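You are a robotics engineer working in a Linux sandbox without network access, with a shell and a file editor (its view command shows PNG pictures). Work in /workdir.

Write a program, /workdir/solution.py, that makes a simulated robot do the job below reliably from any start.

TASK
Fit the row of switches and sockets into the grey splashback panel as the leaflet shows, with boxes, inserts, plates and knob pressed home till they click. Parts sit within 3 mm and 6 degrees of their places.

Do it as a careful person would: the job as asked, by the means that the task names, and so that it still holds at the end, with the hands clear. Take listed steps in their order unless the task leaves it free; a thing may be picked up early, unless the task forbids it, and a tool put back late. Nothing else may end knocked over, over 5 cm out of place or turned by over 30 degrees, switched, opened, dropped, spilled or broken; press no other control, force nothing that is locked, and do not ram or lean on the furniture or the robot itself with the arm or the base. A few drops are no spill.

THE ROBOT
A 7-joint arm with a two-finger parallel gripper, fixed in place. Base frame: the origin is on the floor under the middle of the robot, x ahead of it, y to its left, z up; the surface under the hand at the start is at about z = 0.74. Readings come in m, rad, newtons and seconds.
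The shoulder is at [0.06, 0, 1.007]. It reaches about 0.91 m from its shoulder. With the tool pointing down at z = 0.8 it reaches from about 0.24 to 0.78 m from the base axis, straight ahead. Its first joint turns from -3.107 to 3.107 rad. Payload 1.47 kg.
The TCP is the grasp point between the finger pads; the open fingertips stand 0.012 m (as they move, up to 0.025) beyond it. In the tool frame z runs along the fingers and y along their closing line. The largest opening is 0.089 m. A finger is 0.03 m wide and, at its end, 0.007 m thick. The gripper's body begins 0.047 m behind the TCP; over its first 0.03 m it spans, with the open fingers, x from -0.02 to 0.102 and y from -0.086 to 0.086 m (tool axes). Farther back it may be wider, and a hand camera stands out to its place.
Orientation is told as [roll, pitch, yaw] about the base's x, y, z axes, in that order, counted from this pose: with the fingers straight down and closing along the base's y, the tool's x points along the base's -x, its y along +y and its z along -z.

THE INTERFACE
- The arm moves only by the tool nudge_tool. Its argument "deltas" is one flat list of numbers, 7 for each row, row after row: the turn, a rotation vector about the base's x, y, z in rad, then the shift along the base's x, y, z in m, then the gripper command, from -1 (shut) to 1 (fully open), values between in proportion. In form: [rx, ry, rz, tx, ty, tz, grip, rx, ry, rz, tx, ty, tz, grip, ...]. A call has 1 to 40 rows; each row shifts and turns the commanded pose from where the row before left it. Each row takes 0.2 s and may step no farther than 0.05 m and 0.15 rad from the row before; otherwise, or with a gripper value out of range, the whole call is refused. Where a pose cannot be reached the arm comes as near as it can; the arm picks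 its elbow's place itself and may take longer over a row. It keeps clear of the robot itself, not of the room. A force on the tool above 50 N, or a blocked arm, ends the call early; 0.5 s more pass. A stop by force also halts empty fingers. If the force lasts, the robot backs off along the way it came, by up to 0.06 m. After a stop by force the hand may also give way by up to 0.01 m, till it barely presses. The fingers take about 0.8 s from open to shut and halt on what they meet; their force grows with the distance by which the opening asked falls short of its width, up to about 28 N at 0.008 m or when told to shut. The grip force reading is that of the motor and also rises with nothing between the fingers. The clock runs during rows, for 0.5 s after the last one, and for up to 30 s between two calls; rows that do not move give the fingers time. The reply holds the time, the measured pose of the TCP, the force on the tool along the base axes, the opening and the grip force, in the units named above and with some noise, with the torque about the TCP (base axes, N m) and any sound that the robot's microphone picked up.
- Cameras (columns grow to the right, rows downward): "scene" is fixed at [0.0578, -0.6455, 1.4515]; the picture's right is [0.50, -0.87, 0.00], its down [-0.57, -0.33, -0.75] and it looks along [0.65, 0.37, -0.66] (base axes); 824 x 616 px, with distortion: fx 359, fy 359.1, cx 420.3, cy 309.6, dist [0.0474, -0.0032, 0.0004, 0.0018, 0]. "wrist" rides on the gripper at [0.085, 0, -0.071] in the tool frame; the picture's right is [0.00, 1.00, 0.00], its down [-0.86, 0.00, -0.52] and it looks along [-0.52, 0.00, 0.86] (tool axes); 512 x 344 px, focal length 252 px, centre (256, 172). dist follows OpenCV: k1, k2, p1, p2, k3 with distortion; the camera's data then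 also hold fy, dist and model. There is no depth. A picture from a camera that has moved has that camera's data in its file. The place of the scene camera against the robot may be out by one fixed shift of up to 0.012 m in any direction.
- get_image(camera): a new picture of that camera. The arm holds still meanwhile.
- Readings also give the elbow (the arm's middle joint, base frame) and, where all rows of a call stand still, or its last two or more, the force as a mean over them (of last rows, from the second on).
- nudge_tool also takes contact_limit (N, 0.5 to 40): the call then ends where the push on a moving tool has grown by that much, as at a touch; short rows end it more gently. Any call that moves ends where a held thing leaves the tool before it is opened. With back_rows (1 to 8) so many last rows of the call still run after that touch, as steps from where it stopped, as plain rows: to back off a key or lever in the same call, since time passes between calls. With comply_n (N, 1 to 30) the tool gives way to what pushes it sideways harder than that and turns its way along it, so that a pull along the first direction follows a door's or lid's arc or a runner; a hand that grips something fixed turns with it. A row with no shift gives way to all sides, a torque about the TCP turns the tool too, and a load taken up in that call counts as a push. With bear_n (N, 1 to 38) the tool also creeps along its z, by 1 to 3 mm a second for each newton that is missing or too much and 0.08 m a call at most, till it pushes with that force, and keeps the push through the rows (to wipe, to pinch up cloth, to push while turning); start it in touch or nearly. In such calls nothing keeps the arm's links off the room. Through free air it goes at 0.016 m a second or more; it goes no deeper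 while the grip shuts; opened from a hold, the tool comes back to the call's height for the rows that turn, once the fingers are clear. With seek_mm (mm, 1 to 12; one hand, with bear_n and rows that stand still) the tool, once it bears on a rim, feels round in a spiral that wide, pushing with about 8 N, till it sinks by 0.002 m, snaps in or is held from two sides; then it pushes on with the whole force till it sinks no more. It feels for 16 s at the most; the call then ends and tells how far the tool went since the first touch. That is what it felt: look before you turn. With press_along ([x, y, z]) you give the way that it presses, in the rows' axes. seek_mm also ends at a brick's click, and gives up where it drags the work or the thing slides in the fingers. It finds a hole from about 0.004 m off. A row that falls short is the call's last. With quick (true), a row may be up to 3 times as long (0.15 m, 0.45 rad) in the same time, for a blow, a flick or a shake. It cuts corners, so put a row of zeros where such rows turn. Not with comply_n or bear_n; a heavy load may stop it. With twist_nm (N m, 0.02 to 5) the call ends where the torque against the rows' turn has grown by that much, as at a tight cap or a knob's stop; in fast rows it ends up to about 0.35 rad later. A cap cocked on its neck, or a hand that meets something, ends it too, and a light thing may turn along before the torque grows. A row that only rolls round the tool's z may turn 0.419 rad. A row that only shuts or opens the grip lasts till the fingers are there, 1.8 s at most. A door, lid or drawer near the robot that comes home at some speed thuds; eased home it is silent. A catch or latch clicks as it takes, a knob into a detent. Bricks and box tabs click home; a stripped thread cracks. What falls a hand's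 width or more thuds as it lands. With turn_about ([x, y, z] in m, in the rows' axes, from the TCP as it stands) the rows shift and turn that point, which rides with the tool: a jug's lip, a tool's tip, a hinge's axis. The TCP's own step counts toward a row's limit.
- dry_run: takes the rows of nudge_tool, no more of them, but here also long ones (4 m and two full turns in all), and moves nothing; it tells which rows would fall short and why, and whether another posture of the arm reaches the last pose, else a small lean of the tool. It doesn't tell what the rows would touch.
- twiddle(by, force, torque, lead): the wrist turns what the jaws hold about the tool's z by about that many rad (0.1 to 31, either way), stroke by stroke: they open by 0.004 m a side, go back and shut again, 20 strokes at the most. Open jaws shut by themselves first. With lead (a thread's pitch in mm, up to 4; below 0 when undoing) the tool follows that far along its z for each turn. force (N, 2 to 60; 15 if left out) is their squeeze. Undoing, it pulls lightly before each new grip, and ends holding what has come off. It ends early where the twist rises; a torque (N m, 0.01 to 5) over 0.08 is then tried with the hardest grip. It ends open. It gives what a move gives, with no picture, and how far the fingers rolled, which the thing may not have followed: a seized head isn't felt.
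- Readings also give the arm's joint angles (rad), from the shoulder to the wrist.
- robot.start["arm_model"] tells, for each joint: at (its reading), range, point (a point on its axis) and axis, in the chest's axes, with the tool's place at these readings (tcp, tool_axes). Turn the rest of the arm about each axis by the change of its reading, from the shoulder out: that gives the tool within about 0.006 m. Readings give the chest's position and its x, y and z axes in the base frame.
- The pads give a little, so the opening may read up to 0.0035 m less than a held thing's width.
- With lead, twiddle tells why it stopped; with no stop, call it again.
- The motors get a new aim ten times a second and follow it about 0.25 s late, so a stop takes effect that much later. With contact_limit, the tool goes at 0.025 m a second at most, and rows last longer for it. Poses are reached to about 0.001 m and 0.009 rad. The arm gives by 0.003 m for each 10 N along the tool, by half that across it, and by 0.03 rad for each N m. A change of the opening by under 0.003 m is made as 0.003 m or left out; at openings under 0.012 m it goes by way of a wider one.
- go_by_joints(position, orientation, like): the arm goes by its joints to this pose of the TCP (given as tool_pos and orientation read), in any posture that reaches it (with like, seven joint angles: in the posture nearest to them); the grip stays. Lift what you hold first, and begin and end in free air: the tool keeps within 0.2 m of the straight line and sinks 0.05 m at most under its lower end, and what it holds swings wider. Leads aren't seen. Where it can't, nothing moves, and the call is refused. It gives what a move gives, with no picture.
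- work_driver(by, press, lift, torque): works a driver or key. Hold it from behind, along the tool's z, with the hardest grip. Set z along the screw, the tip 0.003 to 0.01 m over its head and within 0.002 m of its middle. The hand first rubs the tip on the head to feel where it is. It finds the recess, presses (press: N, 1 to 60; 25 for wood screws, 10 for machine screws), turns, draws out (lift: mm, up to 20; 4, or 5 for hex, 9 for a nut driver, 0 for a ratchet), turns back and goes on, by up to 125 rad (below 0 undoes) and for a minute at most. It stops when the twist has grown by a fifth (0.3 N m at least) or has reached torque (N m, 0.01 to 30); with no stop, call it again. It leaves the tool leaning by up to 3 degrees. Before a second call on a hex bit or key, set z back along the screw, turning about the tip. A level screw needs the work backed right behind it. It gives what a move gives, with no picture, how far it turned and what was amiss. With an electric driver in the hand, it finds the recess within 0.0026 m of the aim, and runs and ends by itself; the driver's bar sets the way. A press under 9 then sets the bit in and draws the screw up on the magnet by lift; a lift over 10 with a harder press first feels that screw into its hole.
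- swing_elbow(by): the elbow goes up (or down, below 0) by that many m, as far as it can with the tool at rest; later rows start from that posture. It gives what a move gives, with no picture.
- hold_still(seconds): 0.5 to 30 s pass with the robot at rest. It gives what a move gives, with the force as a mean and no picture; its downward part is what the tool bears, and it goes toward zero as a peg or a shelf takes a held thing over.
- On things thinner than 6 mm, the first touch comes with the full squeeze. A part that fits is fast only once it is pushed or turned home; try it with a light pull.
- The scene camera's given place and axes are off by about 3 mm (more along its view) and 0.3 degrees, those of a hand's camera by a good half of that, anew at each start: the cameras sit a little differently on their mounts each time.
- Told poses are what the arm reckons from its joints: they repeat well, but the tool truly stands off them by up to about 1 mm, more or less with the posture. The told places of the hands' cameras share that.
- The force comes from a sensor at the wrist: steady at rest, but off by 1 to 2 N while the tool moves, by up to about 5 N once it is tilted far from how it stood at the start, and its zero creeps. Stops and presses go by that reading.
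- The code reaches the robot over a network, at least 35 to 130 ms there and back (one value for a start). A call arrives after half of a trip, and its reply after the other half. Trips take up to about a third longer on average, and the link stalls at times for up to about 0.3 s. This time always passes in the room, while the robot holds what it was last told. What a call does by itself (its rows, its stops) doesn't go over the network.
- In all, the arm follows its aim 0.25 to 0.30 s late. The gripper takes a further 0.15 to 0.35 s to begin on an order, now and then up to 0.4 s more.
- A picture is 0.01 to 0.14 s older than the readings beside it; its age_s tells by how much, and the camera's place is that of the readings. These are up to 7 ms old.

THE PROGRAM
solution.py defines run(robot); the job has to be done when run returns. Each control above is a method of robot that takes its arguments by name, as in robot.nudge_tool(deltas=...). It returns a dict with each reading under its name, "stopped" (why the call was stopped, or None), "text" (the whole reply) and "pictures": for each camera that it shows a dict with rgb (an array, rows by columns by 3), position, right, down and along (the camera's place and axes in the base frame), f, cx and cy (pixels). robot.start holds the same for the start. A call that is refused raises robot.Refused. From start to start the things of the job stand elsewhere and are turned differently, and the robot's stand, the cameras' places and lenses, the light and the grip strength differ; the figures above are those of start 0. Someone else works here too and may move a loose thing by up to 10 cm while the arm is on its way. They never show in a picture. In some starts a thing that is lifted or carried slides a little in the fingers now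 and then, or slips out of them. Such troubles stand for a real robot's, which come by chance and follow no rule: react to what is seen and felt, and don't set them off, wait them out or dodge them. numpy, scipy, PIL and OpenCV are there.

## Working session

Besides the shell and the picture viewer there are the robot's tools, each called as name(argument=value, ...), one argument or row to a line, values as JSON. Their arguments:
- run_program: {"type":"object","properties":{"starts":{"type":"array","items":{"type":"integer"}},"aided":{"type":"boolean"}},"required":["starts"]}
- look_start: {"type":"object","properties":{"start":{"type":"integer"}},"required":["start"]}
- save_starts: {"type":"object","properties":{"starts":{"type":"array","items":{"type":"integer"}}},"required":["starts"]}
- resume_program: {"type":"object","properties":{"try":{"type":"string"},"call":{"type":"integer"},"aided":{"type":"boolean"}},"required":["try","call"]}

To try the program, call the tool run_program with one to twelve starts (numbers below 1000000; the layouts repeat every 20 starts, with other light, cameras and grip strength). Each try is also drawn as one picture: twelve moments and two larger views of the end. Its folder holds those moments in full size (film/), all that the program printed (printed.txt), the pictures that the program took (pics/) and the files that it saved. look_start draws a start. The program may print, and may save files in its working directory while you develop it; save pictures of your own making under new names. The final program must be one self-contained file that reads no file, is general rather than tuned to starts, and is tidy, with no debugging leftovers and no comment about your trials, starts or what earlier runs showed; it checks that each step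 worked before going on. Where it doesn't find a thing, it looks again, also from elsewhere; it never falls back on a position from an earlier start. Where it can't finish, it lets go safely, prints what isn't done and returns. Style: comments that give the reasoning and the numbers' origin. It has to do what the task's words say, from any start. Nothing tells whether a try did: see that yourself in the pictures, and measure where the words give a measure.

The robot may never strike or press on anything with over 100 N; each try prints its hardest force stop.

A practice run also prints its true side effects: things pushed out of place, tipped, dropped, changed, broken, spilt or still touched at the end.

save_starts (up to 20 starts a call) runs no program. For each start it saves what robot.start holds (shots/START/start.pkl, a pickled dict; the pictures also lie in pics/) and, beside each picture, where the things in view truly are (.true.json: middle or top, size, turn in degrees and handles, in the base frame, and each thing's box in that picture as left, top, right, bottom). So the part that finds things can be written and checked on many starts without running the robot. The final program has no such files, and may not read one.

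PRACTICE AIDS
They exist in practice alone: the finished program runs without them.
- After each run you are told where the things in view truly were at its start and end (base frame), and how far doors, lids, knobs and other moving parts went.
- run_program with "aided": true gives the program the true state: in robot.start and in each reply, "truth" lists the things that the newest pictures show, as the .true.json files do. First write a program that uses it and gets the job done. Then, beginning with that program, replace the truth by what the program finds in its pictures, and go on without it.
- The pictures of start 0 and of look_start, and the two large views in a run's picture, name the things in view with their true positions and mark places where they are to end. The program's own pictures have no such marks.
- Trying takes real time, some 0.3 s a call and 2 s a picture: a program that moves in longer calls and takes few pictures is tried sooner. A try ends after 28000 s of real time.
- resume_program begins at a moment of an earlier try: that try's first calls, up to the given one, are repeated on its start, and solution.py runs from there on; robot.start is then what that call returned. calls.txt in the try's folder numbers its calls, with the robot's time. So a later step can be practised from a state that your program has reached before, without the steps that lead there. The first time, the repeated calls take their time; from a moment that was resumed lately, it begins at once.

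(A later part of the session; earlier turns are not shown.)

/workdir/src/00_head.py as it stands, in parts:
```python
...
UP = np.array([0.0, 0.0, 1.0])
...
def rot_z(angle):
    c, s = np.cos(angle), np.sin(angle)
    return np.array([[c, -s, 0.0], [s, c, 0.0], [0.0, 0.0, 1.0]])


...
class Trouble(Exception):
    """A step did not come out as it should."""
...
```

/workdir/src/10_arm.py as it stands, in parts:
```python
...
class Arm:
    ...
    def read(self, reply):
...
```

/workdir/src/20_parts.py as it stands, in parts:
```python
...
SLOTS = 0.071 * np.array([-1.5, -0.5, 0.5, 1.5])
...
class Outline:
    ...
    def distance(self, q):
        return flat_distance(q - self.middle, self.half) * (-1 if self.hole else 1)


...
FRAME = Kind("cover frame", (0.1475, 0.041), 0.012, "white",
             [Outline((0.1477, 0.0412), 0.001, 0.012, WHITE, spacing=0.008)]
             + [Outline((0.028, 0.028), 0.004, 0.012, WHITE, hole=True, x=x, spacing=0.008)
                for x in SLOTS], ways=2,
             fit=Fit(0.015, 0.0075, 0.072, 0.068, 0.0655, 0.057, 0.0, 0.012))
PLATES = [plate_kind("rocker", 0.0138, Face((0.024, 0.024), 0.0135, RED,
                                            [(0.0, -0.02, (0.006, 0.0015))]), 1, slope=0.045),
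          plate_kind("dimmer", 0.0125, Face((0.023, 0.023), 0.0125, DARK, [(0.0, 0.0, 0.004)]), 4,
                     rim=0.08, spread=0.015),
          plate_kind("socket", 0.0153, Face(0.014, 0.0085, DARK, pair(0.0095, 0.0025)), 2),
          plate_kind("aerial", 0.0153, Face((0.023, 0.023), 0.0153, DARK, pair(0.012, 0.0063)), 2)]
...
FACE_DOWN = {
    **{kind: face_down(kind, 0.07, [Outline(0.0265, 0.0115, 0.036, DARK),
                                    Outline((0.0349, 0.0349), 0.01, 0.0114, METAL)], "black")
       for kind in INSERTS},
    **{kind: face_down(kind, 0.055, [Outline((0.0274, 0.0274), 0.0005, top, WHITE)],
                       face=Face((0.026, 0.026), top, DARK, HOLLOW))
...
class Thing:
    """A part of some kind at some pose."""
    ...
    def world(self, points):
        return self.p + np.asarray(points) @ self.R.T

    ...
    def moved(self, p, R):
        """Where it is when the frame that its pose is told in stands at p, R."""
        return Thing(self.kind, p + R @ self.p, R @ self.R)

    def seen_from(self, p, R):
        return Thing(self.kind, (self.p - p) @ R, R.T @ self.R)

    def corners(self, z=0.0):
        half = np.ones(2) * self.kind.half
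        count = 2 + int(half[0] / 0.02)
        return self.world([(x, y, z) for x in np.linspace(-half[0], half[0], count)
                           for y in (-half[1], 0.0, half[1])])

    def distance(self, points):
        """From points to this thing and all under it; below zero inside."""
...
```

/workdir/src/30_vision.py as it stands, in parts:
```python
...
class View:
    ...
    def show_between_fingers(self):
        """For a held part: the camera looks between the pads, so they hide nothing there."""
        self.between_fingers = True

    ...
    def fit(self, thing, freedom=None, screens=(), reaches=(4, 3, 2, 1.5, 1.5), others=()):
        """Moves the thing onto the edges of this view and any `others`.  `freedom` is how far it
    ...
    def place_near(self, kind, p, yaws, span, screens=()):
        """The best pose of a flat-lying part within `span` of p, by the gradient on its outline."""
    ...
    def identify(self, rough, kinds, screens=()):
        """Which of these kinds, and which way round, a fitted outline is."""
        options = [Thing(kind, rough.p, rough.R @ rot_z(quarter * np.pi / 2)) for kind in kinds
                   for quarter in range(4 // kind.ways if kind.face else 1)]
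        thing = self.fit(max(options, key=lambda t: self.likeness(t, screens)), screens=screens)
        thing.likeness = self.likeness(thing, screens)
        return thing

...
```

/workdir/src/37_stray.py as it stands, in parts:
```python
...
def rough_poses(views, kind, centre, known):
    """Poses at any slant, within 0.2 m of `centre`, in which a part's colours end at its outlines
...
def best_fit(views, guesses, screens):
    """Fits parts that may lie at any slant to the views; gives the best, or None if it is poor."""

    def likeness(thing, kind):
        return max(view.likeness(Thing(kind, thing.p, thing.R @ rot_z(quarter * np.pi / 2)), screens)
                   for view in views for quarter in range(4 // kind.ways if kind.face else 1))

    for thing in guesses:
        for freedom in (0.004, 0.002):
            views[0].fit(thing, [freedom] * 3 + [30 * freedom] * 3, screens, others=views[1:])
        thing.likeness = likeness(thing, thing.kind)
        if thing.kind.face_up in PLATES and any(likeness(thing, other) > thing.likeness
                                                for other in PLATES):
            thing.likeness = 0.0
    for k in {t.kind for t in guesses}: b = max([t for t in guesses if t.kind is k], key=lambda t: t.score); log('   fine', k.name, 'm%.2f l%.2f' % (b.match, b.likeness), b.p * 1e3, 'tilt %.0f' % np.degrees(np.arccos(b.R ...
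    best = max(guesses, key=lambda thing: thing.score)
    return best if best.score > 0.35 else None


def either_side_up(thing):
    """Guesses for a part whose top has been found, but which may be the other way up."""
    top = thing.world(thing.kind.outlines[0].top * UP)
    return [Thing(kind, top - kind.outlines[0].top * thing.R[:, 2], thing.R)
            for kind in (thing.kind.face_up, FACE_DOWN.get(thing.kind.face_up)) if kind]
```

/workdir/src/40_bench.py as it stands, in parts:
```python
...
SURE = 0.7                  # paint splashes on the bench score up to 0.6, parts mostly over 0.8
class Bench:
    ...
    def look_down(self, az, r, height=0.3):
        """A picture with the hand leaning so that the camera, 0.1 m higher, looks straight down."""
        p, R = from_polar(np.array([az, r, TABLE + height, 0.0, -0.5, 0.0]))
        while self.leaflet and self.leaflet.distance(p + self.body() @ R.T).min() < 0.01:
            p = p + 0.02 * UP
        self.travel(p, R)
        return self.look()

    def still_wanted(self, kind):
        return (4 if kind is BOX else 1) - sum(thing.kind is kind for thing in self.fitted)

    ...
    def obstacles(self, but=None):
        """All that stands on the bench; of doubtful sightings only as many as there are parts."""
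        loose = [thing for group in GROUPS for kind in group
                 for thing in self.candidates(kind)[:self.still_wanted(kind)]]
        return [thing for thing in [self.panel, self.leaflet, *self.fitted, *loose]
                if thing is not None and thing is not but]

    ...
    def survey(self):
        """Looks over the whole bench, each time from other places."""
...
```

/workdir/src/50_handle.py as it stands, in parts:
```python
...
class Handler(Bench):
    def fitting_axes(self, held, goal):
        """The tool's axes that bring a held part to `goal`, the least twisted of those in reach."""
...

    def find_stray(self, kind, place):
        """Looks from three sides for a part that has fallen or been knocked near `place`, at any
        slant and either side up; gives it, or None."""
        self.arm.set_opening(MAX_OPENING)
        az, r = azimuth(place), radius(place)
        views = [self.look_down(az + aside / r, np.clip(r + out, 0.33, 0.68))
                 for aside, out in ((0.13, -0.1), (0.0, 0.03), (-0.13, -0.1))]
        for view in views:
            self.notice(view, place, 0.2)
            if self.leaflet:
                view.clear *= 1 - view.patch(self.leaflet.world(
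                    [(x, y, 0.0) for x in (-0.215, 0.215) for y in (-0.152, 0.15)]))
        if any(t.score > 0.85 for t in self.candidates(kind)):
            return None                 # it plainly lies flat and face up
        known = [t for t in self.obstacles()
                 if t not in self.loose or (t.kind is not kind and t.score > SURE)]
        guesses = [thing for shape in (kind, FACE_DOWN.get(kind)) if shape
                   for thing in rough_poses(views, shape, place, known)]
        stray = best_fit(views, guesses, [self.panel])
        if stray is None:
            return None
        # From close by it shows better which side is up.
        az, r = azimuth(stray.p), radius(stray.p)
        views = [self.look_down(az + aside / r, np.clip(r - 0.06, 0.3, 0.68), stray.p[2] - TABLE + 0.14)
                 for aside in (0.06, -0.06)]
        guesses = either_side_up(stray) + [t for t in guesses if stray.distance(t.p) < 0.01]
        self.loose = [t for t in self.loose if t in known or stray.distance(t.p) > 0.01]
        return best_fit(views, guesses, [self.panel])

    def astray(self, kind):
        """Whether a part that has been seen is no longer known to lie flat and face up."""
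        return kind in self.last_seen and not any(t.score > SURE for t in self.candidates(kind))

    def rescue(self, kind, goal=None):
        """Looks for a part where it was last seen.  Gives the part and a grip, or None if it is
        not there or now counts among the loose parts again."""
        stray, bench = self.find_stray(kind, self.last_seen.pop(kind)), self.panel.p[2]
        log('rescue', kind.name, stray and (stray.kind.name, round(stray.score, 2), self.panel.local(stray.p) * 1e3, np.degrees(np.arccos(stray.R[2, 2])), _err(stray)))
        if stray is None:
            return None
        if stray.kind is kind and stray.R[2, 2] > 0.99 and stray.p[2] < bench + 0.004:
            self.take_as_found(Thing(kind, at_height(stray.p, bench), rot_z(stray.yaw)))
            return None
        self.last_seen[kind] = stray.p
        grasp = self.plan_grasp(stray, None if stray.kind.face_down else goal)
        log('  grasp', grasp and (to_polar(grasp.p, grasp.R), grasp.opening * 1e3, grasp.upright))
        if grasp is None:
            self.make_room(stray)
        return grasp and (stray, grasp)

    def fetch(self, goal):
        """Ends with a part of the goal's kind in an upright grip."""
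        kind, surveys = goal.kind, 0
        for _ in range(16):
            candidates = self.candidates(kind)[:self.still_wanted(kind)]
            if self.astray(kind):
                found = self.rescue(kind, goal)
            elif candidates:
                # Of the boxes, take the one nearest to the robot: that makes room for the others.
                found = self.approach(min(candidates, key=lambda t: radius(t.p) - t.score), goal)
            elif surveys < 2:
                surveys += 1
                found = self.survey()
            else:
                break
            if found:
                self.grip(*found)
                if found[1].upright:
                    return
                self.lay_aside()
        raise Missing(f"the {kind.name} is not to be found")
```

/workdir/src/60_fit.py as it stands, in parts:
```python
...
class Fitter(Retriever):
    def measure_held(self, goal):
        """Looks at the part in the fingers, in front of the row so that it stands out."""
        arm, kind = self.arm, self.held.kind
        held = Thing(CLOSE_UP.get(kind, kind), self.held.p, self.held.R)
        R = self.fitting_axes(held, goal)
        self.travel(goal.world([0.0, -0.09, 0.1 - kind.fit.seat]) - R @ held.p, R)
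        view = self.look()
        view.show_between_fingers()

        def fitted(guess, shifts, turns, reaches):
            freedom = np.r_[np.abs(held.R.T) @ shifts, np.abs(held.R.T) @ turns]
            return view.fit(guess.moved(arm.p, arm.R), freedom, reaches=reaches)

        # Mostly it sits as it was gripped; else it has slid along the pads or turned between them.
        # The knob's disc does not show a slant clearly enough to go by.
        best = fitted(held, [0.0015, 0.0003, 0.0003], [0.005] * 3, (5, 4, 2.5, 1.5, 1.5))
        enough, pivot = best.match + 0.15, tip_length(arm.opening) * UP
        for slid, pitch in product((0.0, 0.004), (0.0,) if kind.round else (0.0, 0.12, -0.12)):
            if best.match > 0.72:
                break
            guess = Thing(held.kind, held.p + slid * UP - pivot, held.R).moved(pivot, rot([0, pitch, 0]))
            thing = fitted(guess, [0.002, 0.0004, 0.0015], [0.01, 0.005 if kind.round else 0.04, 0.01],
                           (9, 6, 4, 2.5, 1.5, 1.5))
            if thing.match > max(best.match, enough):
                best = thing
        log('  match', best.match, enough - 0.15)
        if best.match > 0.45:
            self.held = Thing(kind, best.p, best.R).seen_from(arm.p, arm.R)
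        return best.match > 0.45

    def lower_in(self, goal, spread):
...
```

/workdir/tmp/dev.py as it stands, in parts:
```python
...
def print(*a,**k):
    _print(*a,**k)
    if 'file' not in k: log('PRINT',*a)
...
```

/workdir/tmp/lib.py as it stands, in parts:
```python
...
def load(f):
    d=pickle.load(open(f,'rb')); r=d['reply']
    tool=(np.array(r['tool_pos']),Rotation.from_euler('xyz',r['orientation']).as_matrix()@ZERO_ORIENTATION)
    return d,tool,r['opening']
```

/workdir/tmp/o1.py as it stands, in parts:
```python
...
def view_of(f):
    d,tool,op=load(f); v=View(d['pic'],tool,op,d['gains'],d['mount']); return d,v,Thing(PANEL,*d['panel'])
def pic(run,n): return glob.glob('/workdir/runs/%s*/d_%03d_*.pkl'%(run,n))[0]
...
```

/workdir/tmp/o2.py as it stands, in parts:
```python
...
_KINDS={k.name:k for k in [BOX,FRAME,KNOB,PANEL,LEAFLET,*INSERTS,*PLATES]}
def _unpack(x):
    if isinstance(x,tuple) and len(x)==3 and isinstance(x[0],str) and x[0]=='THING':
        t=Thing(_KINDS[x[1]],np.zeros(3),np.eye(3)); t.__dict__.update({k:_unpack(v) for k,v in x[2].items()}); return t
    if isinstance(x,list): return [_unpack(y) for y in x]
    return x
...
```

```bash
cd /workdir && ls runs/ | tail -8; ls runs/102*222 | head -30; cat tmp/L; grep -n "rescue\|FORCED\|fine\|PRINT\|final\|RESULT\|held #" runs/102*222/log.txt | cut -c1-200
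```

```text
100_start233
100_start234
100_start238
101_start231
102_start222
102_start224
102_start225
102_start227
calls.txt
d_001_measure_panel.pkl
d_002_measure_panel.pkl
d_003_measure_panel.pkl
d_004_measure_panel.pkl
d_005_measure_panel.pkl
d_006_measure_panel.pkl
d_007_measure_panel.pkl
d_008_survey.pkl
d_009_survey.pkl
d_010_survey.pkl
d_011_survey.pkl
d_012_survey.pkl
d_013_survey.pkl
d_014_survey.pkl
d_015_survey.pkl
d_016_survey.pkl
d_017_survey.pkl
d_018_survey.pkl
d_019_survey.pkl
d_020_survey.pkl
d_021_view_into.pkl
d_022_view_into.pkl
d_023_view_into.pkl
d_024_view_into.pkl
d_025_approach.pkl
d_026_approach.pkl
d_027_approach.pkl
d_028_approach.pkl
d_029_approach.pkl
#!/bin/bash
# usage: L [run] [grep] -> log of a run (default: last)
d=$(ls -d /workdir/runs/${1:-}* | tail -1); grep -E "${2:-.}" $d/log.txt | cut -c1-${3:-220}
52:[140|288] FORCED DROP red insert measure_held 8 27
55:[145|297] PRINT the red insert has slipped out of the fingers
57:[152|306] rescue red insert None
61:[160|329]   held #34 True shift [-0.9  0.1  0.4] turn [-0.8  1.9  0.3] true-est [ 0.  -0.  -0.2] yaw 0.3 tilt 0 open 42.1
73:[183|369] FORCED DROP blue insert measure_held 12 34
76:[188|377] PRINT the blue insert has slipped out of the fingers
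78:[195|387]    fine blue insert m0.88 l1.00 [668.   91.1 739.7] tilt 0
79:[195|387]    fine upturned blue insert m0.68 l0.92 [651.3 286.8 755.3] tilt 1
80:[199|396]    fine blue insert m0.91 l1.00 [668.1  91.  739.8] tilt 0
81:[199|396]    fine upturned blue insert m0.33 l0.00 [667.7  89.6 741.9] tilt 1
82:[199|396] rescue blue insert ('blue insert', 0.91, array([288.1,  19.7,  -0.4]), np.float64(0.13683321263964732), 'true-est [-0.1 -0.1  0.2] yaw 0.7 tilt 0')
86:[207|412]   held #42 True shift [-0.5  0.3  0.6] turn [1.1 1.2 2.1] true-est [-0.4  0.4  0.8] yaw 0.4 tilt 0 open 42.1
97:[230|449] FORCED DROP black insert measure_held 8 16
100:[235|457] PRINT the black insert has slipped out of the fingers
102:[242|466] rescue black insert None
106:[250|484]   held #48 True shift [-0.9  0.1  0.4] turn [-0.1  8.1  3.9] true-est [0.1 0.8 0.4] yaw -0.2 tilt 0 open 42.1
118:[275|528]   held #50 True shift [-1.2  0.5  0.1] turn [0.  5.2 3.8] true-est [0.2 0.9 0.6] yaw 0.5 tilt 0 open 42.1
119:[275|528] FORCED DROP green insert lower_in 6 7
122:[280|536] PRINT the green insert has slipped out of the fingers
124:[287|545]    fine upturned green insert m0.30 l1.00 [486.7 296.6 782.5] tilt 7
125:[287|545]    fine green insert m0.85 l0.99 [525.9 206.1 777.2] tilt 1
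126:[291|555]    fine upturned green insert m0.23 l0.76 [530.6 244.9 782.6] tilt 30
127:[291|555]    fine green insert m0.92 l0.98 [525.9 205.8 777.1] tilt 1
128:[291|555] rescue green insert ('green insert', 0.92, array([106.4,  -0.1,  37. ]), np.float64(1.2618058282699243), 'true-est [ 0.4  0.6 -0.1] yaw 89.8 tilt 1')
132:[297|568]   held #56 True shift [0.5 0.3 0.9] turn [-2.  13.4  0.8] true-est [-0.3  0.6  0.1] yaw -89.8 tilt 1 open 42.1
144:[322|608]   held #58 True shift [0.6 0.5 0.3] turn [-4.2 -3.   2.4] true-est [0.2 0.  0.2] yaw 0.5 tilt 0 open 14.8
145:[322|608] FORCED DROP cover frame lower_in 6 7
148:[327|616] PRINT the cover frame has slipped out of the fingers
150:[334|625]    fine upturned cover frame m0.73 l0.99 [438.5 266.2 809.9] tilt 19
151:[334|625]    fine cover frame m0.93 l1.00 [438.5 266.9 805.5] tilt 11
152:[338|637]    fine upturned cover frame m0.64 l0.95 [438.2 266.3 811.4] tilt 23
153:[338|637]    fine cover frame m0.95 l1.00 [438.3 266.7 805.2] tilt 11
154:[338|637] rescue cover frame ('cover frame', 0.95, array([  1.5, -19.3,  65. ]), np.float64(11.202698038109393), 'true-est [-0.5  1.1 -0.1] yaw -0.2 tilt 11')
162:[356|676]   held #65 True shift [-0.2  0.4 -0.2] turn [ 1.3 -6.4  4.4] true-est [-0.3  0.7 -0.4] yaw 0.4 tilt 0 open 14.8
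170:[375|711] FORCED DROP rocker plate measure_held 5 31
173:[380|718] PRINT the rocker plate has slipped out of the fingers
175:[387|728] rescue rocker plate None
179:[395|747]   held #71 True shift [ 0.   0.4 -0.1] turn [-5.2 -0.6  4.9] true-est [ 0.   0.2 -0.5] yaw 0.4 tilt 0 open 54.4
192:[419|791]   held #73 True shift [0.2 0.5 0.4] turn [ 0.8  2.7 -1.5] true-est [-0.7  0.3 -0.1] yaw -0.2 tilt 0 open 54.7
193:[419|791] FORCED DROP dimmer plate lower_in 5 7
196:[424|799] PRINT the dimmer plate has slipped out of the fingers
198:[431|808]    fine upturned dimmer plate m1.00 l0.61 [397.3 177.6 740.5] tilt 1
199:[431|808]    fine dimmer plate m1.00 l0.47 [397.3 177.6 740.5] tilt 1
200:[435|815]    fine upturned dimmer plate m0.89 l0.69 [397.2 177.2 740.2] tilt 2
201:[435|815]    fine dimmer plate m0.89 l0.41 [397.2 177.2 740.2] tilt 2
202:[435|815] rescue dimmer plate ('upturned dimmer plate', np.float64(0.88), array([  36. , -111.6,    0.1]), np.float64(2.3323780340798135), 'true-est [-0.9  0.6 -0.5] yaw 0.0 tilt 180')
207:[459|873] rescue dimmer plate None
211:[467|888]   held #83 True shift [-0.8  0.3  0.6] turn [0.3 2.3 1.2] true-est [ 0.  -0.2  0.1] yaw 0.3 tilt 0 open 54.4
227:[503|948] FORCED DROP socket plate measure_held 16 17
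230:[508|958] PRINT the socket plate has slipped out of the fingers
232:[515|967]    fine upturned socket plate m0.86 l0.79 [350.4 205.2 740.6] tilt 3
233:[515|967]    fine socket plate m0.86 l0.00 [349.4 205.  740. ] tilt 5
234:[519|976]    fine upturned socket plate m0.89 l0.84 [350.1 204.8 740.1] tilt 1
235:[519|976]    fine socket plate m0.89 l0.00 [350.1 204.8 740.1] tilt 1
236:[519|976] rescue socket plate ('upturned socket plate', 0.89, array([ -16.7, -125.6,   -0.1]), np.float64(0.7683994852751417), 'true-est [-0.2 -0.   0.3] yaw -0.1 tilt 180')
241:[542|1028] rescue socket plate None
245:[550|1042]   held #95 True shift [-0.8  0.1  0.6] turn [-2.   1.1  0.8] true-est [ 0.3 -0.   0.2] yaw 0.3 tilt 0 open 54.7
258:[576|1085]   held #97 True shift [-0.4  0.2  0.2] turn [-0.9  4.8  0.4] true-est [ 0.2  0.4 -0.3] yaw 0.3 tilt 0 open 54.4
259:[576|1085] FORCED DROP aerial plate lower_in 6 7
262:[581|1092] PRINT the aerial plate has slipped out of the fingers
264:[588|1102]    fine upturned aerial plate m0.98 l0.00 [493.1 190.9 810.2] tilt 5
265:[588|1102]    fine aerial plate m0.98 l0.99 [493.1 190.9 810.2] tilt 5
266:[592|1108]    fine upturned aerial plate m0.91 l0.00 [493.2 190.7 810.3] tilt 6
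267:[592|1108]    fine aerial plate m0.92 l0.98 [493.2 190.7 810.3] tilt 6
268:[592|1108] rescue aerial plate ('aerial plate', 0.92, array([ 94.2, -34. ,  70.2]), np.float64(6.011313947197919), 'true-est [-0.2  0.8  0.1] yaw 89.8 tilt 5')
272:[598|1122]   held #103 True shift [-0.1  0.2 -0.1] turn [-8.3 -8.1 12.9] true-est [-0.1 -0.7 -0.8] yaw -90.0 tilt 2 open 54.7
281:[621|1153] rescue knob None
284:[627|1164] FORCED DROP knob measure_held 11 25
287:[632|1174] PRINT the knob has slipped out of the fingers
289:[639|1183]    fine knob m0.75 l1.00 [587.7 213.9 804.5] tilt 9
290:[639|1183]    fine upturned knob m0.75 l0.36 [587.7 213.9 804.5] tilt 9
291:[643|1189]    fine knob m0.84 l1.00 [587.5 213.4 804.4] tilt 9
292:[643|1189]    fine upturned knob m0.83 l0.18 [587.5 213.5 804.5] tilt 10
293:[643|1189] rescue knob ('knob', 0.84, array([144.5,  48.9,  64.2]), np.float64(9.058565012294443), 'true-est [-0.1  1.   1.2] yaw 0.0 tilt 45')
297:[649|1202]   held #113 False shift [0. 0. 0.] turn [0. 0. 0.] true-est [-0.1  0.4  0.9] yaw 0.0 tilt 53 open 34.6
309:[673|1232]   held #114 False shift [0. 0. 0.] turn [0. 0. 0.] true-est [-0.4  1.1  0.9] yaw 0.0 tilt 52 open 34.6
322:[698|1265]   held #115 False shift [0. 0. 0.] turn [0. 0. 0.] true-est [-0.1  1.   1.1] yaw 0.0 tilt 51 open 34.6
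334:[721|1295] PRINT the knob does not go in
341:[735|1317]   held #117 True shift [-0.8  0.2  0.1] turn [ 0.8 -0.4  0. ] true-est [-0.   0.5  0.1] yaw 0.0 tilt 0 open 31.0
349:[754|1343] PRINT All parts are fitted.
351:[756|1345] final cover frame true-est [-0.4  0.4 -0.1] yaw 0.2 tilt 0 [0.797, 0.809]
352:[756|1345] final rocker plate true-est [0.  0.1 0.3] yaw 0.2 tilt 0 [0.804, 0.819]
353:[756|1345] final dimmer plate true-est [-0.2  0.3 -0.4] yaw 0.2 tilt 0 [0.804, 0.816]
354:[756|1345] final socket plate true-est [ 0.2 -0.2  0.2] yaw 0.2 tilt 0 [0.804, 0.819]
355:[756|1345] final aerial plate true-est [-0.1  0.   0.2] yaw -89.8 tilt 0 [0.804, 0.819]
356:[756|1345] final knob true-est [-0.2  0.3 -0.6] yaw 0.0 tilt 0 [0.817, 0.832]
357:[756|1345] RESULT fitted 14 clicks 13 bad ['aerial plate'] real 1104s
```

```bash
cd /workdir && cat tmp/pp.py; cat tmp/o1.py; cat tmp/o2.py; cat tmp/R; cat tmp/lib.py | head -30
```

```text
import sys,glob,pickle,numpy as np,cv2
# usage: pp.py RUN cols n n n -> tmp/pp.png
ims=[]
for n in sys.argv[3:]:
    f=glob.glob('/workdir/runs/%s*/d_%03d_*.pkl'%(sys.argv[1],int(n)))[0]
    im=pickle.load(open(f,'rb'))['pic']['rgb'][...,::-1].copy()
    cv2.putText(im,f.split('/')[-1][2:-4],(5,18),0,0.55,(0,255,255),1); ims.append(im)
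c=int(sys.argv[2])
while len(ims)%c: ims.append(ims[0]*0)
cv2.imwrite('/workdir/tmp/pp.png',np.vstack([np.hstack(ims[i:i+c]) for i in range(0,len(ims),c)]))
exec(open('/workdir/tmp/lib.py').read())
def view_of(f):
    d,tool,op=load(f); v=View(d['pic'],tool,op,d['gains'],d['mount']); return d,v,Thing(PANEL,*d['panel'])
def pic(run,n): return glob.glob('/workdir/runs/%s*/d_%03d_*.pkl'%(run,n))[0]
if __name__=='__main__':
  for run,ns in (('089',(7,8,19,28,29,33,34)),('090',(20,33,40,51))):
    for n in ns:
        d,v,P=view_of(pic(run,n)); out=[]
        for g in ([PLATES,[FRAME],[KNOB]] if run=='089' else [[k] for k in INSERTS]):
            for t in v.find(g,P.world([0.15,0,0]),0.25,P.p[2],[P]):
                if t.score>0.3: out.append('%s %s m%.2f l%.2f'%(t.kind.name[:6],np.round(P.local(t.p)[:2]*1e3).astype(int),t.match,t.likeness))
        print(run,n,'; '.join(out))
exec(open('/workdir/tmp/o1.py').read().split("if __name__")[0])
import re,time
_KINDS={k.name:k for k in [BOX,FRAME,KNOB,PANEL,LEAFLET,*INSERTS,*PLATES]}
def _unpack(x):
    if isinstance(x,tuple) and len(x)==3 and isinstance(x[0],str) and x[0]=='THING':
        t=Thing(_KINDS[x[1]],np.zeros(3),np.eye(3)); t.__dict__.update({k:_unpack(v) for k,v in x[2].items()}); return t
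    if isinstance(x,list): return [_unpack(y) for y in x]
    return x
def cases(runs):
    for run in runs:
        D=glob.glob('/workdir/runs/%s*'%run)[0]; L=open(D+'/log.txt').read()
        for m in re.finditer(r'OUTCOME (.*?) from \[(.*?)\] BAD.*\n(?:.*\n)*?.*PICS (\d+)\n.*SNAP (\d+)',L):
            j=Bench.__new__(Bench); j.__dict__.update({k:_unpack(v) for k,v in pickle.load(open(D+'/s_%04d.pkl'%int(m.group(4)),'rb'))[0].items()})
            dv=[view_of(pic(run,int(m.group(3))+i)) for i in range(3)]; kind=_KINDS[m.group(1)]; key=kind.name.split()
            tr=[t for d in dv for t in d[0]['truth'] or [] if key[0] in t['name'] and key[-1] in t['name']]
            yield run,int(m.group(3)),j,kind,j.panel.world(np.array([float(x) for x in m.group(2).split()])/1e3),[d[1] for d in dv],tr[0] if tr else None
def tile(v,t,c):
    im=v.picture['rgb'][...,::-1].copy(); u=v.project(c if t is None else t.p).astype(int); s=110 if t is not None and np.max(t.kind.half)>0.1 else 55
    M=np.array([[110/s,0,110-110/s*u[0]],[0,110/s,110-110/s*u[1]]],float); im=cv2.warpAffine(im,M,(220,220),flags=cv2.INTER_CUBIC)
    if t is not None:
        for o in t.kind.outlines:
            for q in v.project(t.world(o.tops)): cv2.circle(im,tuple(np.round(M@np.r_[q,1]).astype(int).tolist()),1,(255,0,255) if 'upt' in t.kind.name else (0,255,0),-1)
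    return im
if __name__=='__main__':
    if len(sys.argv)>2: log=print
    tiles=[]
    for run,n,j,kind,c,views,tr in cases(sys.argv[1].split(',')):
        j.loose=[t for t in j.loose if t.kind is not kind and t.score>0.6]; t0=time.time()
        for view in views: view.clear*=1-view.patch(j.leaflet.world([(x, y, 0.0) for x in (-0.215, 0.215) for y in (-0.152, 0.15)]))
        t=best_fit(views,[t for s in (kind,FACE_DOWN.get(kind)) if s for t in rough_poses(views,s,c,j.obstacles())],[j.panel])
        if t is None: print(run,n,kind.name,'NONE')
        else: print(run,n,t.kind.name,'m%.2f l%.2f'%(t.match,t.likeness),'tilt %.0f'%np.degrees(np.arccos(t.R[2,2])),'true',tr and (tr['tilt'],np.round((tr['centre']-t.world([0,0,t.kind.height/2]))*1e3)),'%.0fs'%(time.time()-t0))
        tiles.append(tile(views[1],t,at_height(c,0.74)))
    while len(tiles)%5: tiles.append(tiles[0]*0)
    cv2.imwrite('/workdir/tmp/pp.png',np.vstack([np.hstack(tiles[i:i+5]) for i in range(0,len(tiles),5)]))
#!/bin/bash
# usage: R run call "[(kind,(x,y)),...]"
cd /workdir; echo "_JOBS=$3" > tmp/v.py; tmp/mk.sh -r $1 $2 tmp/v.py tmp/e43.py
import glob,pickle,sys,os
def log(*a): pass
def _st(*a): pass
exec(''.join(open(f).read() for f in sorted(glob.glob('/workdir/src/[0-8]*.py'))))
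np.set_printoptions(precision=3,suppress=True,linewidth=200)
def load(f):
    d=pickle.load(open(f,'rb')); r=d['reply']
    tool=(np.array(r['tool_pos']),Rotation.from_euler('xyz',r['orientation']).as_matrix()@ZERO_ORIENTATION)
    return d,tool,r['opening']
```

```bash
cd /workdir && for s in 224 225 227; do echo == $s; grep -n "FORCED\|rescue\|fine\|PRINT\|approach\|survey\|DROP" runs/102*$s/log.txt | tail -22 | cut -c1-220; done; ls runs/102*224 | grep -v "^s_" | sed -n 25,50p | tr '\n' ' '
```

```text
== 224
2:[47|94] survey 59s [('knob', 0.44), ('knob', 0.44), ('knob', 0.38), ('box', 0.98), ('cover', 0.36), ('cover', 0.67), ('red i', 0.93), ('green', 0.97), ('rocke', 0.9), ('black', 1.0), ('knob', 0.94), ('knob', 0.65), ('s
8:[57|112] approach #25 box score 1.00 true-est [ 0.4 -0.3 -0.8] yaw 0.0 tilt 0 r 0.44 lean 0.00 twist 0.00 open 24 upright 4.3s
19:[78|153] approach #26 box score 0.98 true-est [ 0.1  0.7 -0.8] yaw 0.0 tilt 0 r 0.59 lean 0.00 twist -0.00 open 24 upright 3.7s
30:[96|192] approach #27 box score 1.00 true-est [ 1.  -0.3 -0.8] yaw 0.0 tilt 0 r 0.53 lean 0.00 twist 0.00 open 24 upright 4.2s
40:[114|233] approach #28 box score 1.00 true-est [ 0.3  0.2 -0.8] yaw 0.0 tilt 0 r 0.58 lean 0.00 twist 0.00 open 24 upright 3.2s
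50:[134|272] approach #29 red insert score 1.00 true-est [ 0.4 -0.3 -0.3] yaw 0.2 tilt 0 r 0.43 lean 0.00 twist 1.04 open 58 upright 4.8s
52:[140|285] PRINT the fingers did not take the red insert as they should
54:[145|292] approach #31 red insert score 1.00 true-est [ 0.1 -0.1 -0.3] yaw 0.6 tilt 0 r 0.50 lean 0.00 twist 0.96 open 58 upright 7.9s
56:[149|301] FORCED DROP red insert measure_held 21 24
57:[154|311] DROP at [-78.2 -72.2  89.4]
59:[154|311] PRINT the red insert has slipped out of the fingers
61:[161|321]    fine upturned red insert m0.21 l0.91 [254.2 430.  785.7] tilt 7
62:[161|321]    fine red insert m0.40 l0.69 [254.9 368.5 778.3] tilt 60
63:[165|331]    fine upturned red insert m0.13 l0.93 [255.6 430.  789.2] tilt 31
64:[165|331]    fine red insert m0.33 l0.75 [255.  367.2 781.1] tilt 59
65:[165|331] rescue red insert None
66:[167|334] approach red insert NOT THERE
67:[193|392] survey 58s [('knob', 0.16), ('knob', 0.16), ('knob', 0.23), ('cover', 0.21), ('knob', 0.17), ('knob', 0.24), ('knob', 0.41), ('knob', 0.42), ('knob', 0.52), ('knob', 0.38), ('cover', 0.73), ('black', 1.0), (
68:[220|457] survey 62s [('knob', 0.16), ('knob', 0.16), ('cover', 0.21), ('knob', 0.17), ('knob', 0.24), ('knob', 0.42), ('knob', 0.18), ('knob', 0.24), ('knob', 0.41), ('knob', 0.51), ('knob', 0.46), ('cover', 0.97), (
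69:[220|457] PRINT the red insert is not to be found
70:[222|460] PRINT Not fitted: red insert, blue insert, black insert, green insert, cover frame, rocker plate, dimmer plate, socket plate, aerial plate, knob
== 225
157:[327|575] approach #59 cover frame score 0.99 true-est [-0.1  0.2  0.1] yaw 0.1 tilt 0 r 0.35 lean 0.00 twist -0.16 open 31 upright 6.4s
159:[331|586] FORCED DROP cover frame measure_held 5 6
160:[336|592] DROP at [  0.2 -89.6  99.7]
162:[336|592] PRINT the cover frame has slipped out of the fingers
164:[343|600] rescue cover frame None
165:[351|619] approach cover frame NOT THERE
166:[357|629] rescue cover frame None
167:[365|646] approach cover frame NOT THERE
168:[371|655] rescue cover frame None
169:[379|673] approach cover frame NOT THERE
170:[385|683] rescue cover frame None
171:[393|702] approach cover frame NOT THERE
172:[399|712] rescue cover frame None
173:[407|731] approach cover frame NOT THERE
174:[413|741] rescue cover frame None
175:[421|758] approach cover frame NOT THERE
176:[427|768] rescue cover frame None
177:[435|787] approach cover frame NOT THERE
178:[441|797] rescue cover frame None
179:[449|816] approach cover frame NOT THERE
180:[449|816] PRINT the cover frame is not to be found
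181:[451|820] PRINT Not fitted: cover frame, rocker plate, dimmer plate, socket plate, aerial plate, knob
== 227
71:[179|349] rescue red insert None
72:[181|356] approach #36 red insert score 0.99 true-est [ 0.5 -0.  -0.1] yaw -0.0 tilt 0 r 0.66 lean 0.00 twist -1.36 open 58 upright 5.1s
85:[205|398] approach #38 blue insert score 0.97 true-est [ 0.3  0.  -0.1] yaw 0.3 tilt 0 r 0.55 lean 0.00 twist 0.40 open 58 upright 4.9s
87:[209|407] FORCED DROP blue insert measure_held 5 21
88:[214|415] DROP at [ 235.6 -101.8   69.2]
90:[214|415] PRINT the blue insert has slipped out of the fingers
92:[221|423] rescue blue insert None
93:[223|430] approach #42 blue insert score 0.99 true-est [ 0.5 -0.3 -0.1] yaw 0.1 tilt 0 r 0.56 lean 0.00 twist 0.15 open 58 upright 4.8s
107:[249|473] approach #44 black insert score 0.98 true-est [ 0.2  0.7 -0.1] yaw -0.0 tilt 0 r 0.81 lean 0.56 twist -0.65 open 58 RELOCATE 4.2s
111:[261|493] approach #45 black insert score 0.91 true-est [ 0.2  0.  -0.1] yaw 0.7 tilt 0 r 0.69 lean 0.00 twist -0.65 open 58 upright 3.3s
115:[267|506] FORCED DROP black insert lower_in 6 7
116:[272|513] DROP at [35.3 -0.8 98.6]
118:[272|513] PRINT the black insert has slipped out of the fingers
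120:[279|522]    fine upturned black insert m0.43 l0.62 [612.5 309.5 787.1] tilt 2
121:[279|522]    fine black insert m0.12 l0.11 [405.7 513.3 769.3] tilt 5
122:[283|532]    fine upturned black insert m0.38 l0.41 [613.7 309.5 785.4] tilt 4
123:[283|532]    fine black insert m0.17 l-0.06 [612.3 308.5 769.8] tilt 6
124:[283|532] rescue black insert None
125:[309|586] survey 59s [('knob', 0.25), ('knob', 0.23), ('knob', 0.17), ('box', 0.6), ('cover', 0.37), ('knob', 0.38), ('knob', 0.48), ('knob', 0.47), ('knob', 0.45), ('knob', 0.26), ('knob', 0.3), ('socke', 0.87), ('k
126:[336|650] survey 63s [('knob', 0.25), ('box', 0.6), ('cover', 0.37), ('knob', 0.29), ('knob', 0.28), ('knob', 0.4), ('knob', 0.38), ('knob', 0.38), ('knob', 0.4), ('knob', 0.43), ('cover', 0.36), ('socke', 1.0), ('kn
127:[336|650] PRINT the black insert is not to be found
128:[338|653] PRINT Not fitted: black insert, green insert, cover frame, rocker plate, dimmer plate, socket plate, aerial plate, knob
d_024_view_into.pkl d_025_approach.pkl d_026_approach.pkl d_027_approach.pkl d_028_approach.pkl d_029_approach.pkl d_030_approach.pkl d_031_approach.pkl d_032_find_stray.pkl d_033_find_stray.pkl d_034_find_stray.pkl d_035_find_stray.pkl d_036_find_stray.pkl d_037_approach.pkl d_038_survey.pkl d_039_survey.pkl d_040_survey.pkl d_041_survey.pkl d_042_survey.pkl d_043_survey.pkl d_044_survey.pkl d_045_survey.pkl d_046_survey.pkl d_047_survey.pkl d_048_survey.pkl d_049_survey.pkl 
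```

```bash
cd /workdir && ls runs/102*225 | grep find_stray | head -12 | tr '\n' ' '; ls runs/102*227 | grep find_stray | tail -5 | tr '\n' ' '; cat > tmp/pq.py <<'E'
import sys,glob,pickle,numpy as np,cv2
# usage: pq.py cols RUN:n ... -> tmp/pp.png
ims=[]
for a in sys.argv[2:]:
    r,n=a.split(':'); f=glob.glob('/workdir/runs/%s*/d_%03d_*.pkl'%(r,int(n)))[0]
    im=pickle.load(open(f,'rb'))['pic']['rgb'][...,::-1].copy()
    cv2.putText(im,r[-3:]+' '+f.split('/')[-1][2:-4],(5,18),0,0.55,(0,255,255),1); ims.append(im)
c=int(sys.argv[1])
while len(ims)%c: ims.append(ims[0]*0)
cv2.imwrite('/workdir/tmp/pp.png',np.vstack([np.hstack(ims[i:i+c]) for i in range(0,len(ims),c)]))
E

```

```text
d_030_find_stray.pkl d_031_find_stray.pkl d_032_find_stray.pkl d_033_find_stray.pkl d_034_find_stray.pkl d_037_find_stray.pkl d_038_find_stray.pkl d_039_find_stray.pkl d_043_find_stray.pkl d_044_find_stray.pkl d_045_find_stray.pkl d_046_find_stray.pkl d_047_find_stray.pkl d_048_find_stray.pkl d_049_find_stray.pkl d_050_find_stray.pkl d_051_find_stray.pkl 
```

```bash
cd /workdir && ls runs/102*225 | grep "d_0[5-6]" | tr '\n' ' '; python3 tmp/pq.py 3 102_start224:33 102_start224:35 102_start224:36 102_start225:62 102_start225:64 102_start225:65 102_start227:48 102_start227:50 102_start227:51
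```

```text
d_050_approach.pkl d_051_approach.pkl d_052_measure_held.pkl d_053_find_stray.pkl d_054_find_stray.pkl d_055_find_stray.pkl d_056_find_stray.pkl d_057_find_stray.pkl d_058_measure_held.pkl d_059_approach.pkl d_060_find_stray.pkl d_061_find_stray.pkl d_062_find_stray.pkl d_063_approach.pkl d_064_approach.pkl d_065_approach.pkl d_066_approach.pkl d_067_find_stray.pkl d_068_find_stray.pkl d_069_find_stray.pkl 
```

View /workdir/tmp/pp.png

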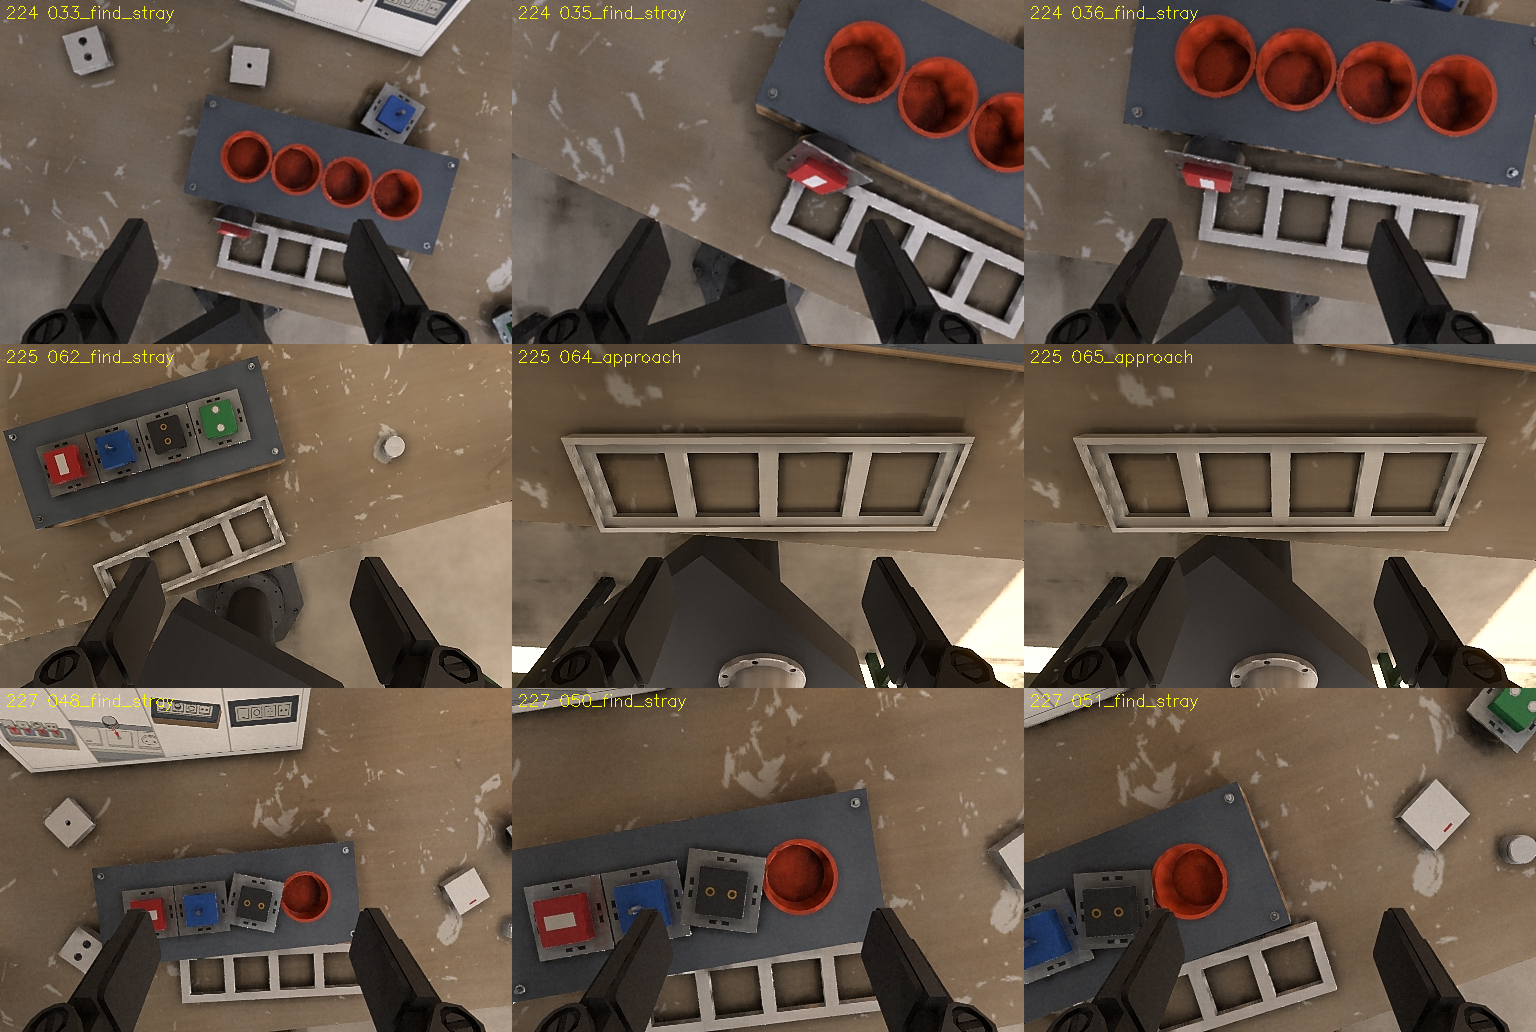

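```bash
cd /workdir && cp -r src tmp/src_0102b && python3 - <<'E'
import re
def sub(f,a,b):
    s=open(f).read(); assert s.count(a)==1,(f,a,s.count(a)); open(f,'w').write(s.replace(a,b))
sub('src/37_stray.py','''    def likeness(thing, kind):
        return max(view.likeness(Thing(kind, thing.p, thing.R @ rot_z(quarter * np.pi / 2)), screens)
                   for view in views for quarter in range(4 // kind.ways if kind.face else 1))

    for thing in guesses:
        for freedom in (0.004, 0.002):
            views[0].fit(thing, [freedom] * 3 + [30 * freedom] * 3, screens, others=views[1:])
        thing.likeness = likeness(thing, thing.kind)
        if thing.kind.face_up in PLATES and any(likeness(thing, other) > thing.likeness
                                                for other in PLATES):
            thing.likeness = 0.0
''','''    def best_way(thing, kind):
        return max(((view.likeness(way, screens), way.R) for way in thing.ways_round(kind)
                    for view in views), key=lambda option: option[0])

    for thing in guesses:
        for freedom in (0.004, 0.002):
            views[0].fit(thing, [freedom] * 3 + [30 * freedom] * 3, screens, others=views[1:])
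        thing.likeness, thing.R = best_way(thing, thing.kind)
        if thing.kind.face_up in PLATES and any(best_way(thing, other)[0] > thing.likeness
                                                for other in PLATES if other is not thing.kind):
            thing.likeness = 0.0
''')
sub('src/37_stray.py','best.score > 0.35','best.score > 0.25')
sub('src/20_parts.py','''    def corners(self, z=0.0):''','''    def ways_round(self, kind):
        """Parts of that kind in this outline, one for each quarter turn that looks different."""
        return [Thing(kind, self.p, self.R @ rot_z(quarter * np.pi / 2))
                for quarter in range(4 // kind.ways if kind.face else 1)]

    def corners(self, z=0.0):''')
sub('src/30_vision.py','''        options = [Thing(kind, rough.p, rough.R @ rot_z(quarter * np.pi / 2)) for kind in kinds
                   for quarter in range(4 // kind.ways if kind.face else 1)]
''','''        options = [way for kind in kinds for way in rough.ways_round(kind)]
''')
sub('src/50_handle.py','''    def find_stray(self, kind, place):''','''    def find_stray(self, kind, place, goal):''')
sub('src/50_handle.py','''        views = [self.look_down(az + aside / r, np.clip(r + out, 0.33, 0.68))
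                 for aside, out in ((0.13, -0.1), (0.0, 0.03), (-0.13, -0.1))]
''','''        stations = (((0.19, -0.04), (0.0, -0.14), (-0.19, -0.04)),
                    ((0.13, -0.1), (0.0, 0.03), (-0.13, -0.1)))[self.surveys % 2]
        views = [self.look_down(az + aside / r, np.clip(r + out, 0.33, 0.68))
                 for aside, out in stations]
''')
sub('src/50_handle.py','''        if any(t.score > 0.85 for t in self.candidates(kind)):
            return None                 # it plainly lies flat and face up
''','''        if kind is not FRAME and any(t.score > 0.85 for t in self.candidates(kind)):
            return None     # it plainly lies face up; only the frame looks alike on both sides
''')
sub('src/50_handle.py','''                   for thing in rough_poses(views, shape, place, known)]
        stray''','''                   for thing in rough_poses(views, shape, place, known)]
        guesses += [thing for flat in self.candidates(kind) for thing in either_side_up(flat)]
        if goal:            # it may well have fallen onto its own place
            guesses += [view.place_near(kind, goal.p + 0.004 * UP, np.arange(0, kind.repeats, 0.05),
                                        0.02) for view in views]
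        stray''')
sub('src/50_handle.py','''self.find_stray(kind, self.last_seen.pop(kind)), self''','''self.find_stray(kind, self.last_seen.pop(kind), goal), self''')
sub('src/50_handle.py','''        kind, surveys = goal.kind, 0
        for _ in range(16):
            candidates = self.candidates(kind)[:self.still_wanted(kind)]
            if self.astray(kind):
                found = self.rescue(kind, goal)
''','''        kind, surveys, lost_at = goal.kind, 0, {}
        for _ in range(24):
            candidates = self.candidates(kind)[:self.still_wanted(kind)]
            if self.astray(kind):
                lost_at.setdefault(kind, self.last_seen[kind])
                found = self.rescue(kind, goal)
''')
sub('src/50_handle.py','''            elif surveys < 2:
                surveys += 1
                found = self.survey()
''','''            elif surveys < 3:
                surveys += 1
                self.last_seen.update(lost_at)
                found = self.survey()
''')
E
cat > tmp/o3.py <<'E'
exec(open('/workdir/tmp/o2.py').read().split("def cases")[0])
_KINDS.update({k.name:k for k in FACE_DOWN.values()})
log=print
def snap(run,n):
    D=glob.glob('/workdir/runs/%s*'%run)[0]; fs=sorted(glob.glob(D+'/s_*.pkl'))
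    j=Bench.__new__(Bench); j.__dict__.update({k:_unpack(v) for k,v in pickle.load(open(fs[n],'rb'))[0].items()}); return j
for run,far,near,name,x in (('102_start227',(47,48,49),(50,51),'black insert',SLOTS[2]),('102_start224',(32,33,34),(35,36),'red insert',SLOTS[0]),('102_start225',(60,61,62),(64,65),'cover frame',0)):
    j=snap(run,-1); kind=_KINDS[name]; goal=Thing(kind,j.panel.world([x,0,kind.fit.seat]),j.panel.R)
    views=[view_of(pic(run,n))[1] for n in far]
    known=[t for t in j.obstacles() if t not in j.loose or (t.kind is not kind and t.score>SURE)]
    t0=time.time()
    g=[t for s in (kind,FACE_DOWN[kind]) for t in rough_poses(views,s,goal.p,known)]
    g+=[v.place_near(kind,goal.p+0.004*UP,np.arange(0,kind.repeats,0.05),0.02) for v in views]
    s=best_fit(views,g,[j.panel]); print(run,s and (s.kind.name,s.score,np.degrees(s.yaw-j.panel.yaw)),time.time()-t0)
    views=[view_of(pic(run,n))[1] for n in near]
    s=best_fit(views,either_side_up(s)+[t for t in g if s.distance(t.p)<0.01],[j.panel]); print(run,s and (s.kind.name,s.score,np.degrees(s.yaw-j.panel.yaw)))
E
python3 tmp/o3.py
```

```text
   fine upturned black insert m0.50 l0.63 [612.974 309.415 786.148] tilt 3
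   fine black insert m0.90 l0.95 [510.944 362.164 776.917] tilt 1
102_start227 ('black insert', 0.9, np.float64(162.3484860643389)) 4.012205600738525
   fine upturned black insert m0.25 l1.00 [512.79  363.666 774.351] tilt 9
   fine black insert m0.86 l0.93 [511.54  362.093 777.166] tilt 1
102_start227 ('black insert', 0.8406404494382023, np.float64(162.2719645409853))
   fine upturned red insert m0.23 l0.92 [260.919 381.314 777.452] tilt 24
   fine red insert m0.54 l0.80 [259.55  367.538 776.289] tilt 73
102_start224 ('red insert', 0.5433333333333333, np.float64(64.75864737540672)) 3.683685541152954
   fine upturned red insert m0.22 l0.94 [272.933 383.91  812.622] tilt 43
   fine red insert m0.43 l0.75 [260.036 366.448 775.005] tilt 73
102_start224 ('red insert', 0.43, np.float64(72.43680939794415))
   fine upturned cover frame m0.82 l1.00 [260.779 233.135 742.983] tilt 5
   fine cover frame m0.85 l1.00 [260.799 233.005 737.097] tilt 3
102_start225 ('cover frame', 0.8165311288410395, np.float64(5.830344623107498)) 8.414273262023926
   fine upturned cover frame m0.80 l0.91 [261.512 234.011 740.413] tilt 1
   fine cover frame m0.68 l0.85 [260.555 232.621 735.719] tilt 5
102_start225 ('upturned cover frame', 0.7985436893203883, np.float64(5.952566076741981))
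```

```bash
cd /workdir && cat > tmp/o4.py <<'E'
exec(open('/workdir/tmp/o2.py').read().split("def cases")[0])
import collections
out=collections.defaultdict(list)
for f in sorted(glob.glob('/workdir/runs/10[0-2]*/d_*measure_held.pkl')):
    d,v,P=view_of(f); kind=_KINDS[d['held'][0]]
    if not kind.face: continue
    v.show_between_fingers(); t=Thing(kind,*d['held'][1:]).moved(*v.tool); v.fit(t,[0.0015,0.0015,0.0005,.005,.005,.005])
    out[kind.name].append('/'.join('%.2f'%v.likeness(w) for w in t.ways_round(kind)))
for k,v in out.items(): print(k,' '.join(v))
E
python3 tmp/o4.py
```

```text
red insert 0.99/0.29 0.97/0.37 0.96/0.36 0.97/0.33 0.97/0.39 0.96/0.39 0.97/0.32 0.98/0.34 0.92/0.33 0.98/0.28 0.33/0.97 0.97/0.31
black insert 0.89/-0.15 0.86/-0.15 0.83/-0.14 0.85/-0.14 0.85/-0.15 0.85/-0.15 0.86/-0.15 0.84/-0.14 0.86/-0.15 -0.13/0.81 0.84/-0.15
green insert 0.92/-0.13 0.94/-0.13 0.92/-0.14 0.93/-0.15 0.96/-0.24 0.91/-0.14 0.91/-0.13 0.95/-0.23 0.95/-0.16 -0.23/0.96 0.95/-0.13 -0.23/0.95
rocker plate 0.85/-0.02/0.03/-0.03 0.76/-0.02/0.02/-0.02 0.77/-0.01/0.02/-0.03 -0.06/-0.04/0.02/-0.03 0.78/-0.01/0.03/-0.03 0.74/-0.01/0.02/-0.01 0.82/-0.03/0.04/-0.03 0.80/-0.02/0.01/-0.02 0.87/-0.03/0.03/-0.03
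dimmer plate 0.63 0.63 0.66 0.64 0.57 0.58 0.68 0.64
socket plate 0.72/0.00 0.73/-0.03 0.71/-0.05 0.69/0.02 0.71/-0.00 0.82/-0.11 0.68/-0.00
aerial plate 0.93/-0.23 0.93/-0.23 0.93/-0.22 0.93/-0.23 0.93/-0.23 0.93/-0.12 0.93/-0.23 -0.17/0.92
```

```bash
cd /workdir && python3 - <<'E'
def sub(f,a,b):
    s=open(f).read(); assert s.count(a)==1,(f,a,s.count(a)); open(f,'w').write(s.replace(a,b))
sub('src/60_fit.py','''            self.held = Thing(kind, best.p, best.R).seen_from(arm.p, arm.R)
        return best.match > 0.45
''','''            # Its marks confirm which way round it is; only clear ones overrule what was seen before.
            ways = Thing(kind, best.p, best.R).ways_round(kind)
            thing = max(ways, key=lambda way: view.likeness(way) + 0.4 * (way is ways[0]))
            self.held = thing.seen_from(arm.p, arm.R)
        if self.fitting_axes(self.held, goal) is None:
            raise Trouble(f"in this grip the {kind.name} cannot be turned the right way round")
        return best.match > 0.45
''')
E
ls start0/pics; ls runs | grep -E "start(0|100|120|160|200)$"
```

```text
000_scene.json
000_scene.png
000_wrist.json
000_wrist.png
008_start100
060_start160
082_start200
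```

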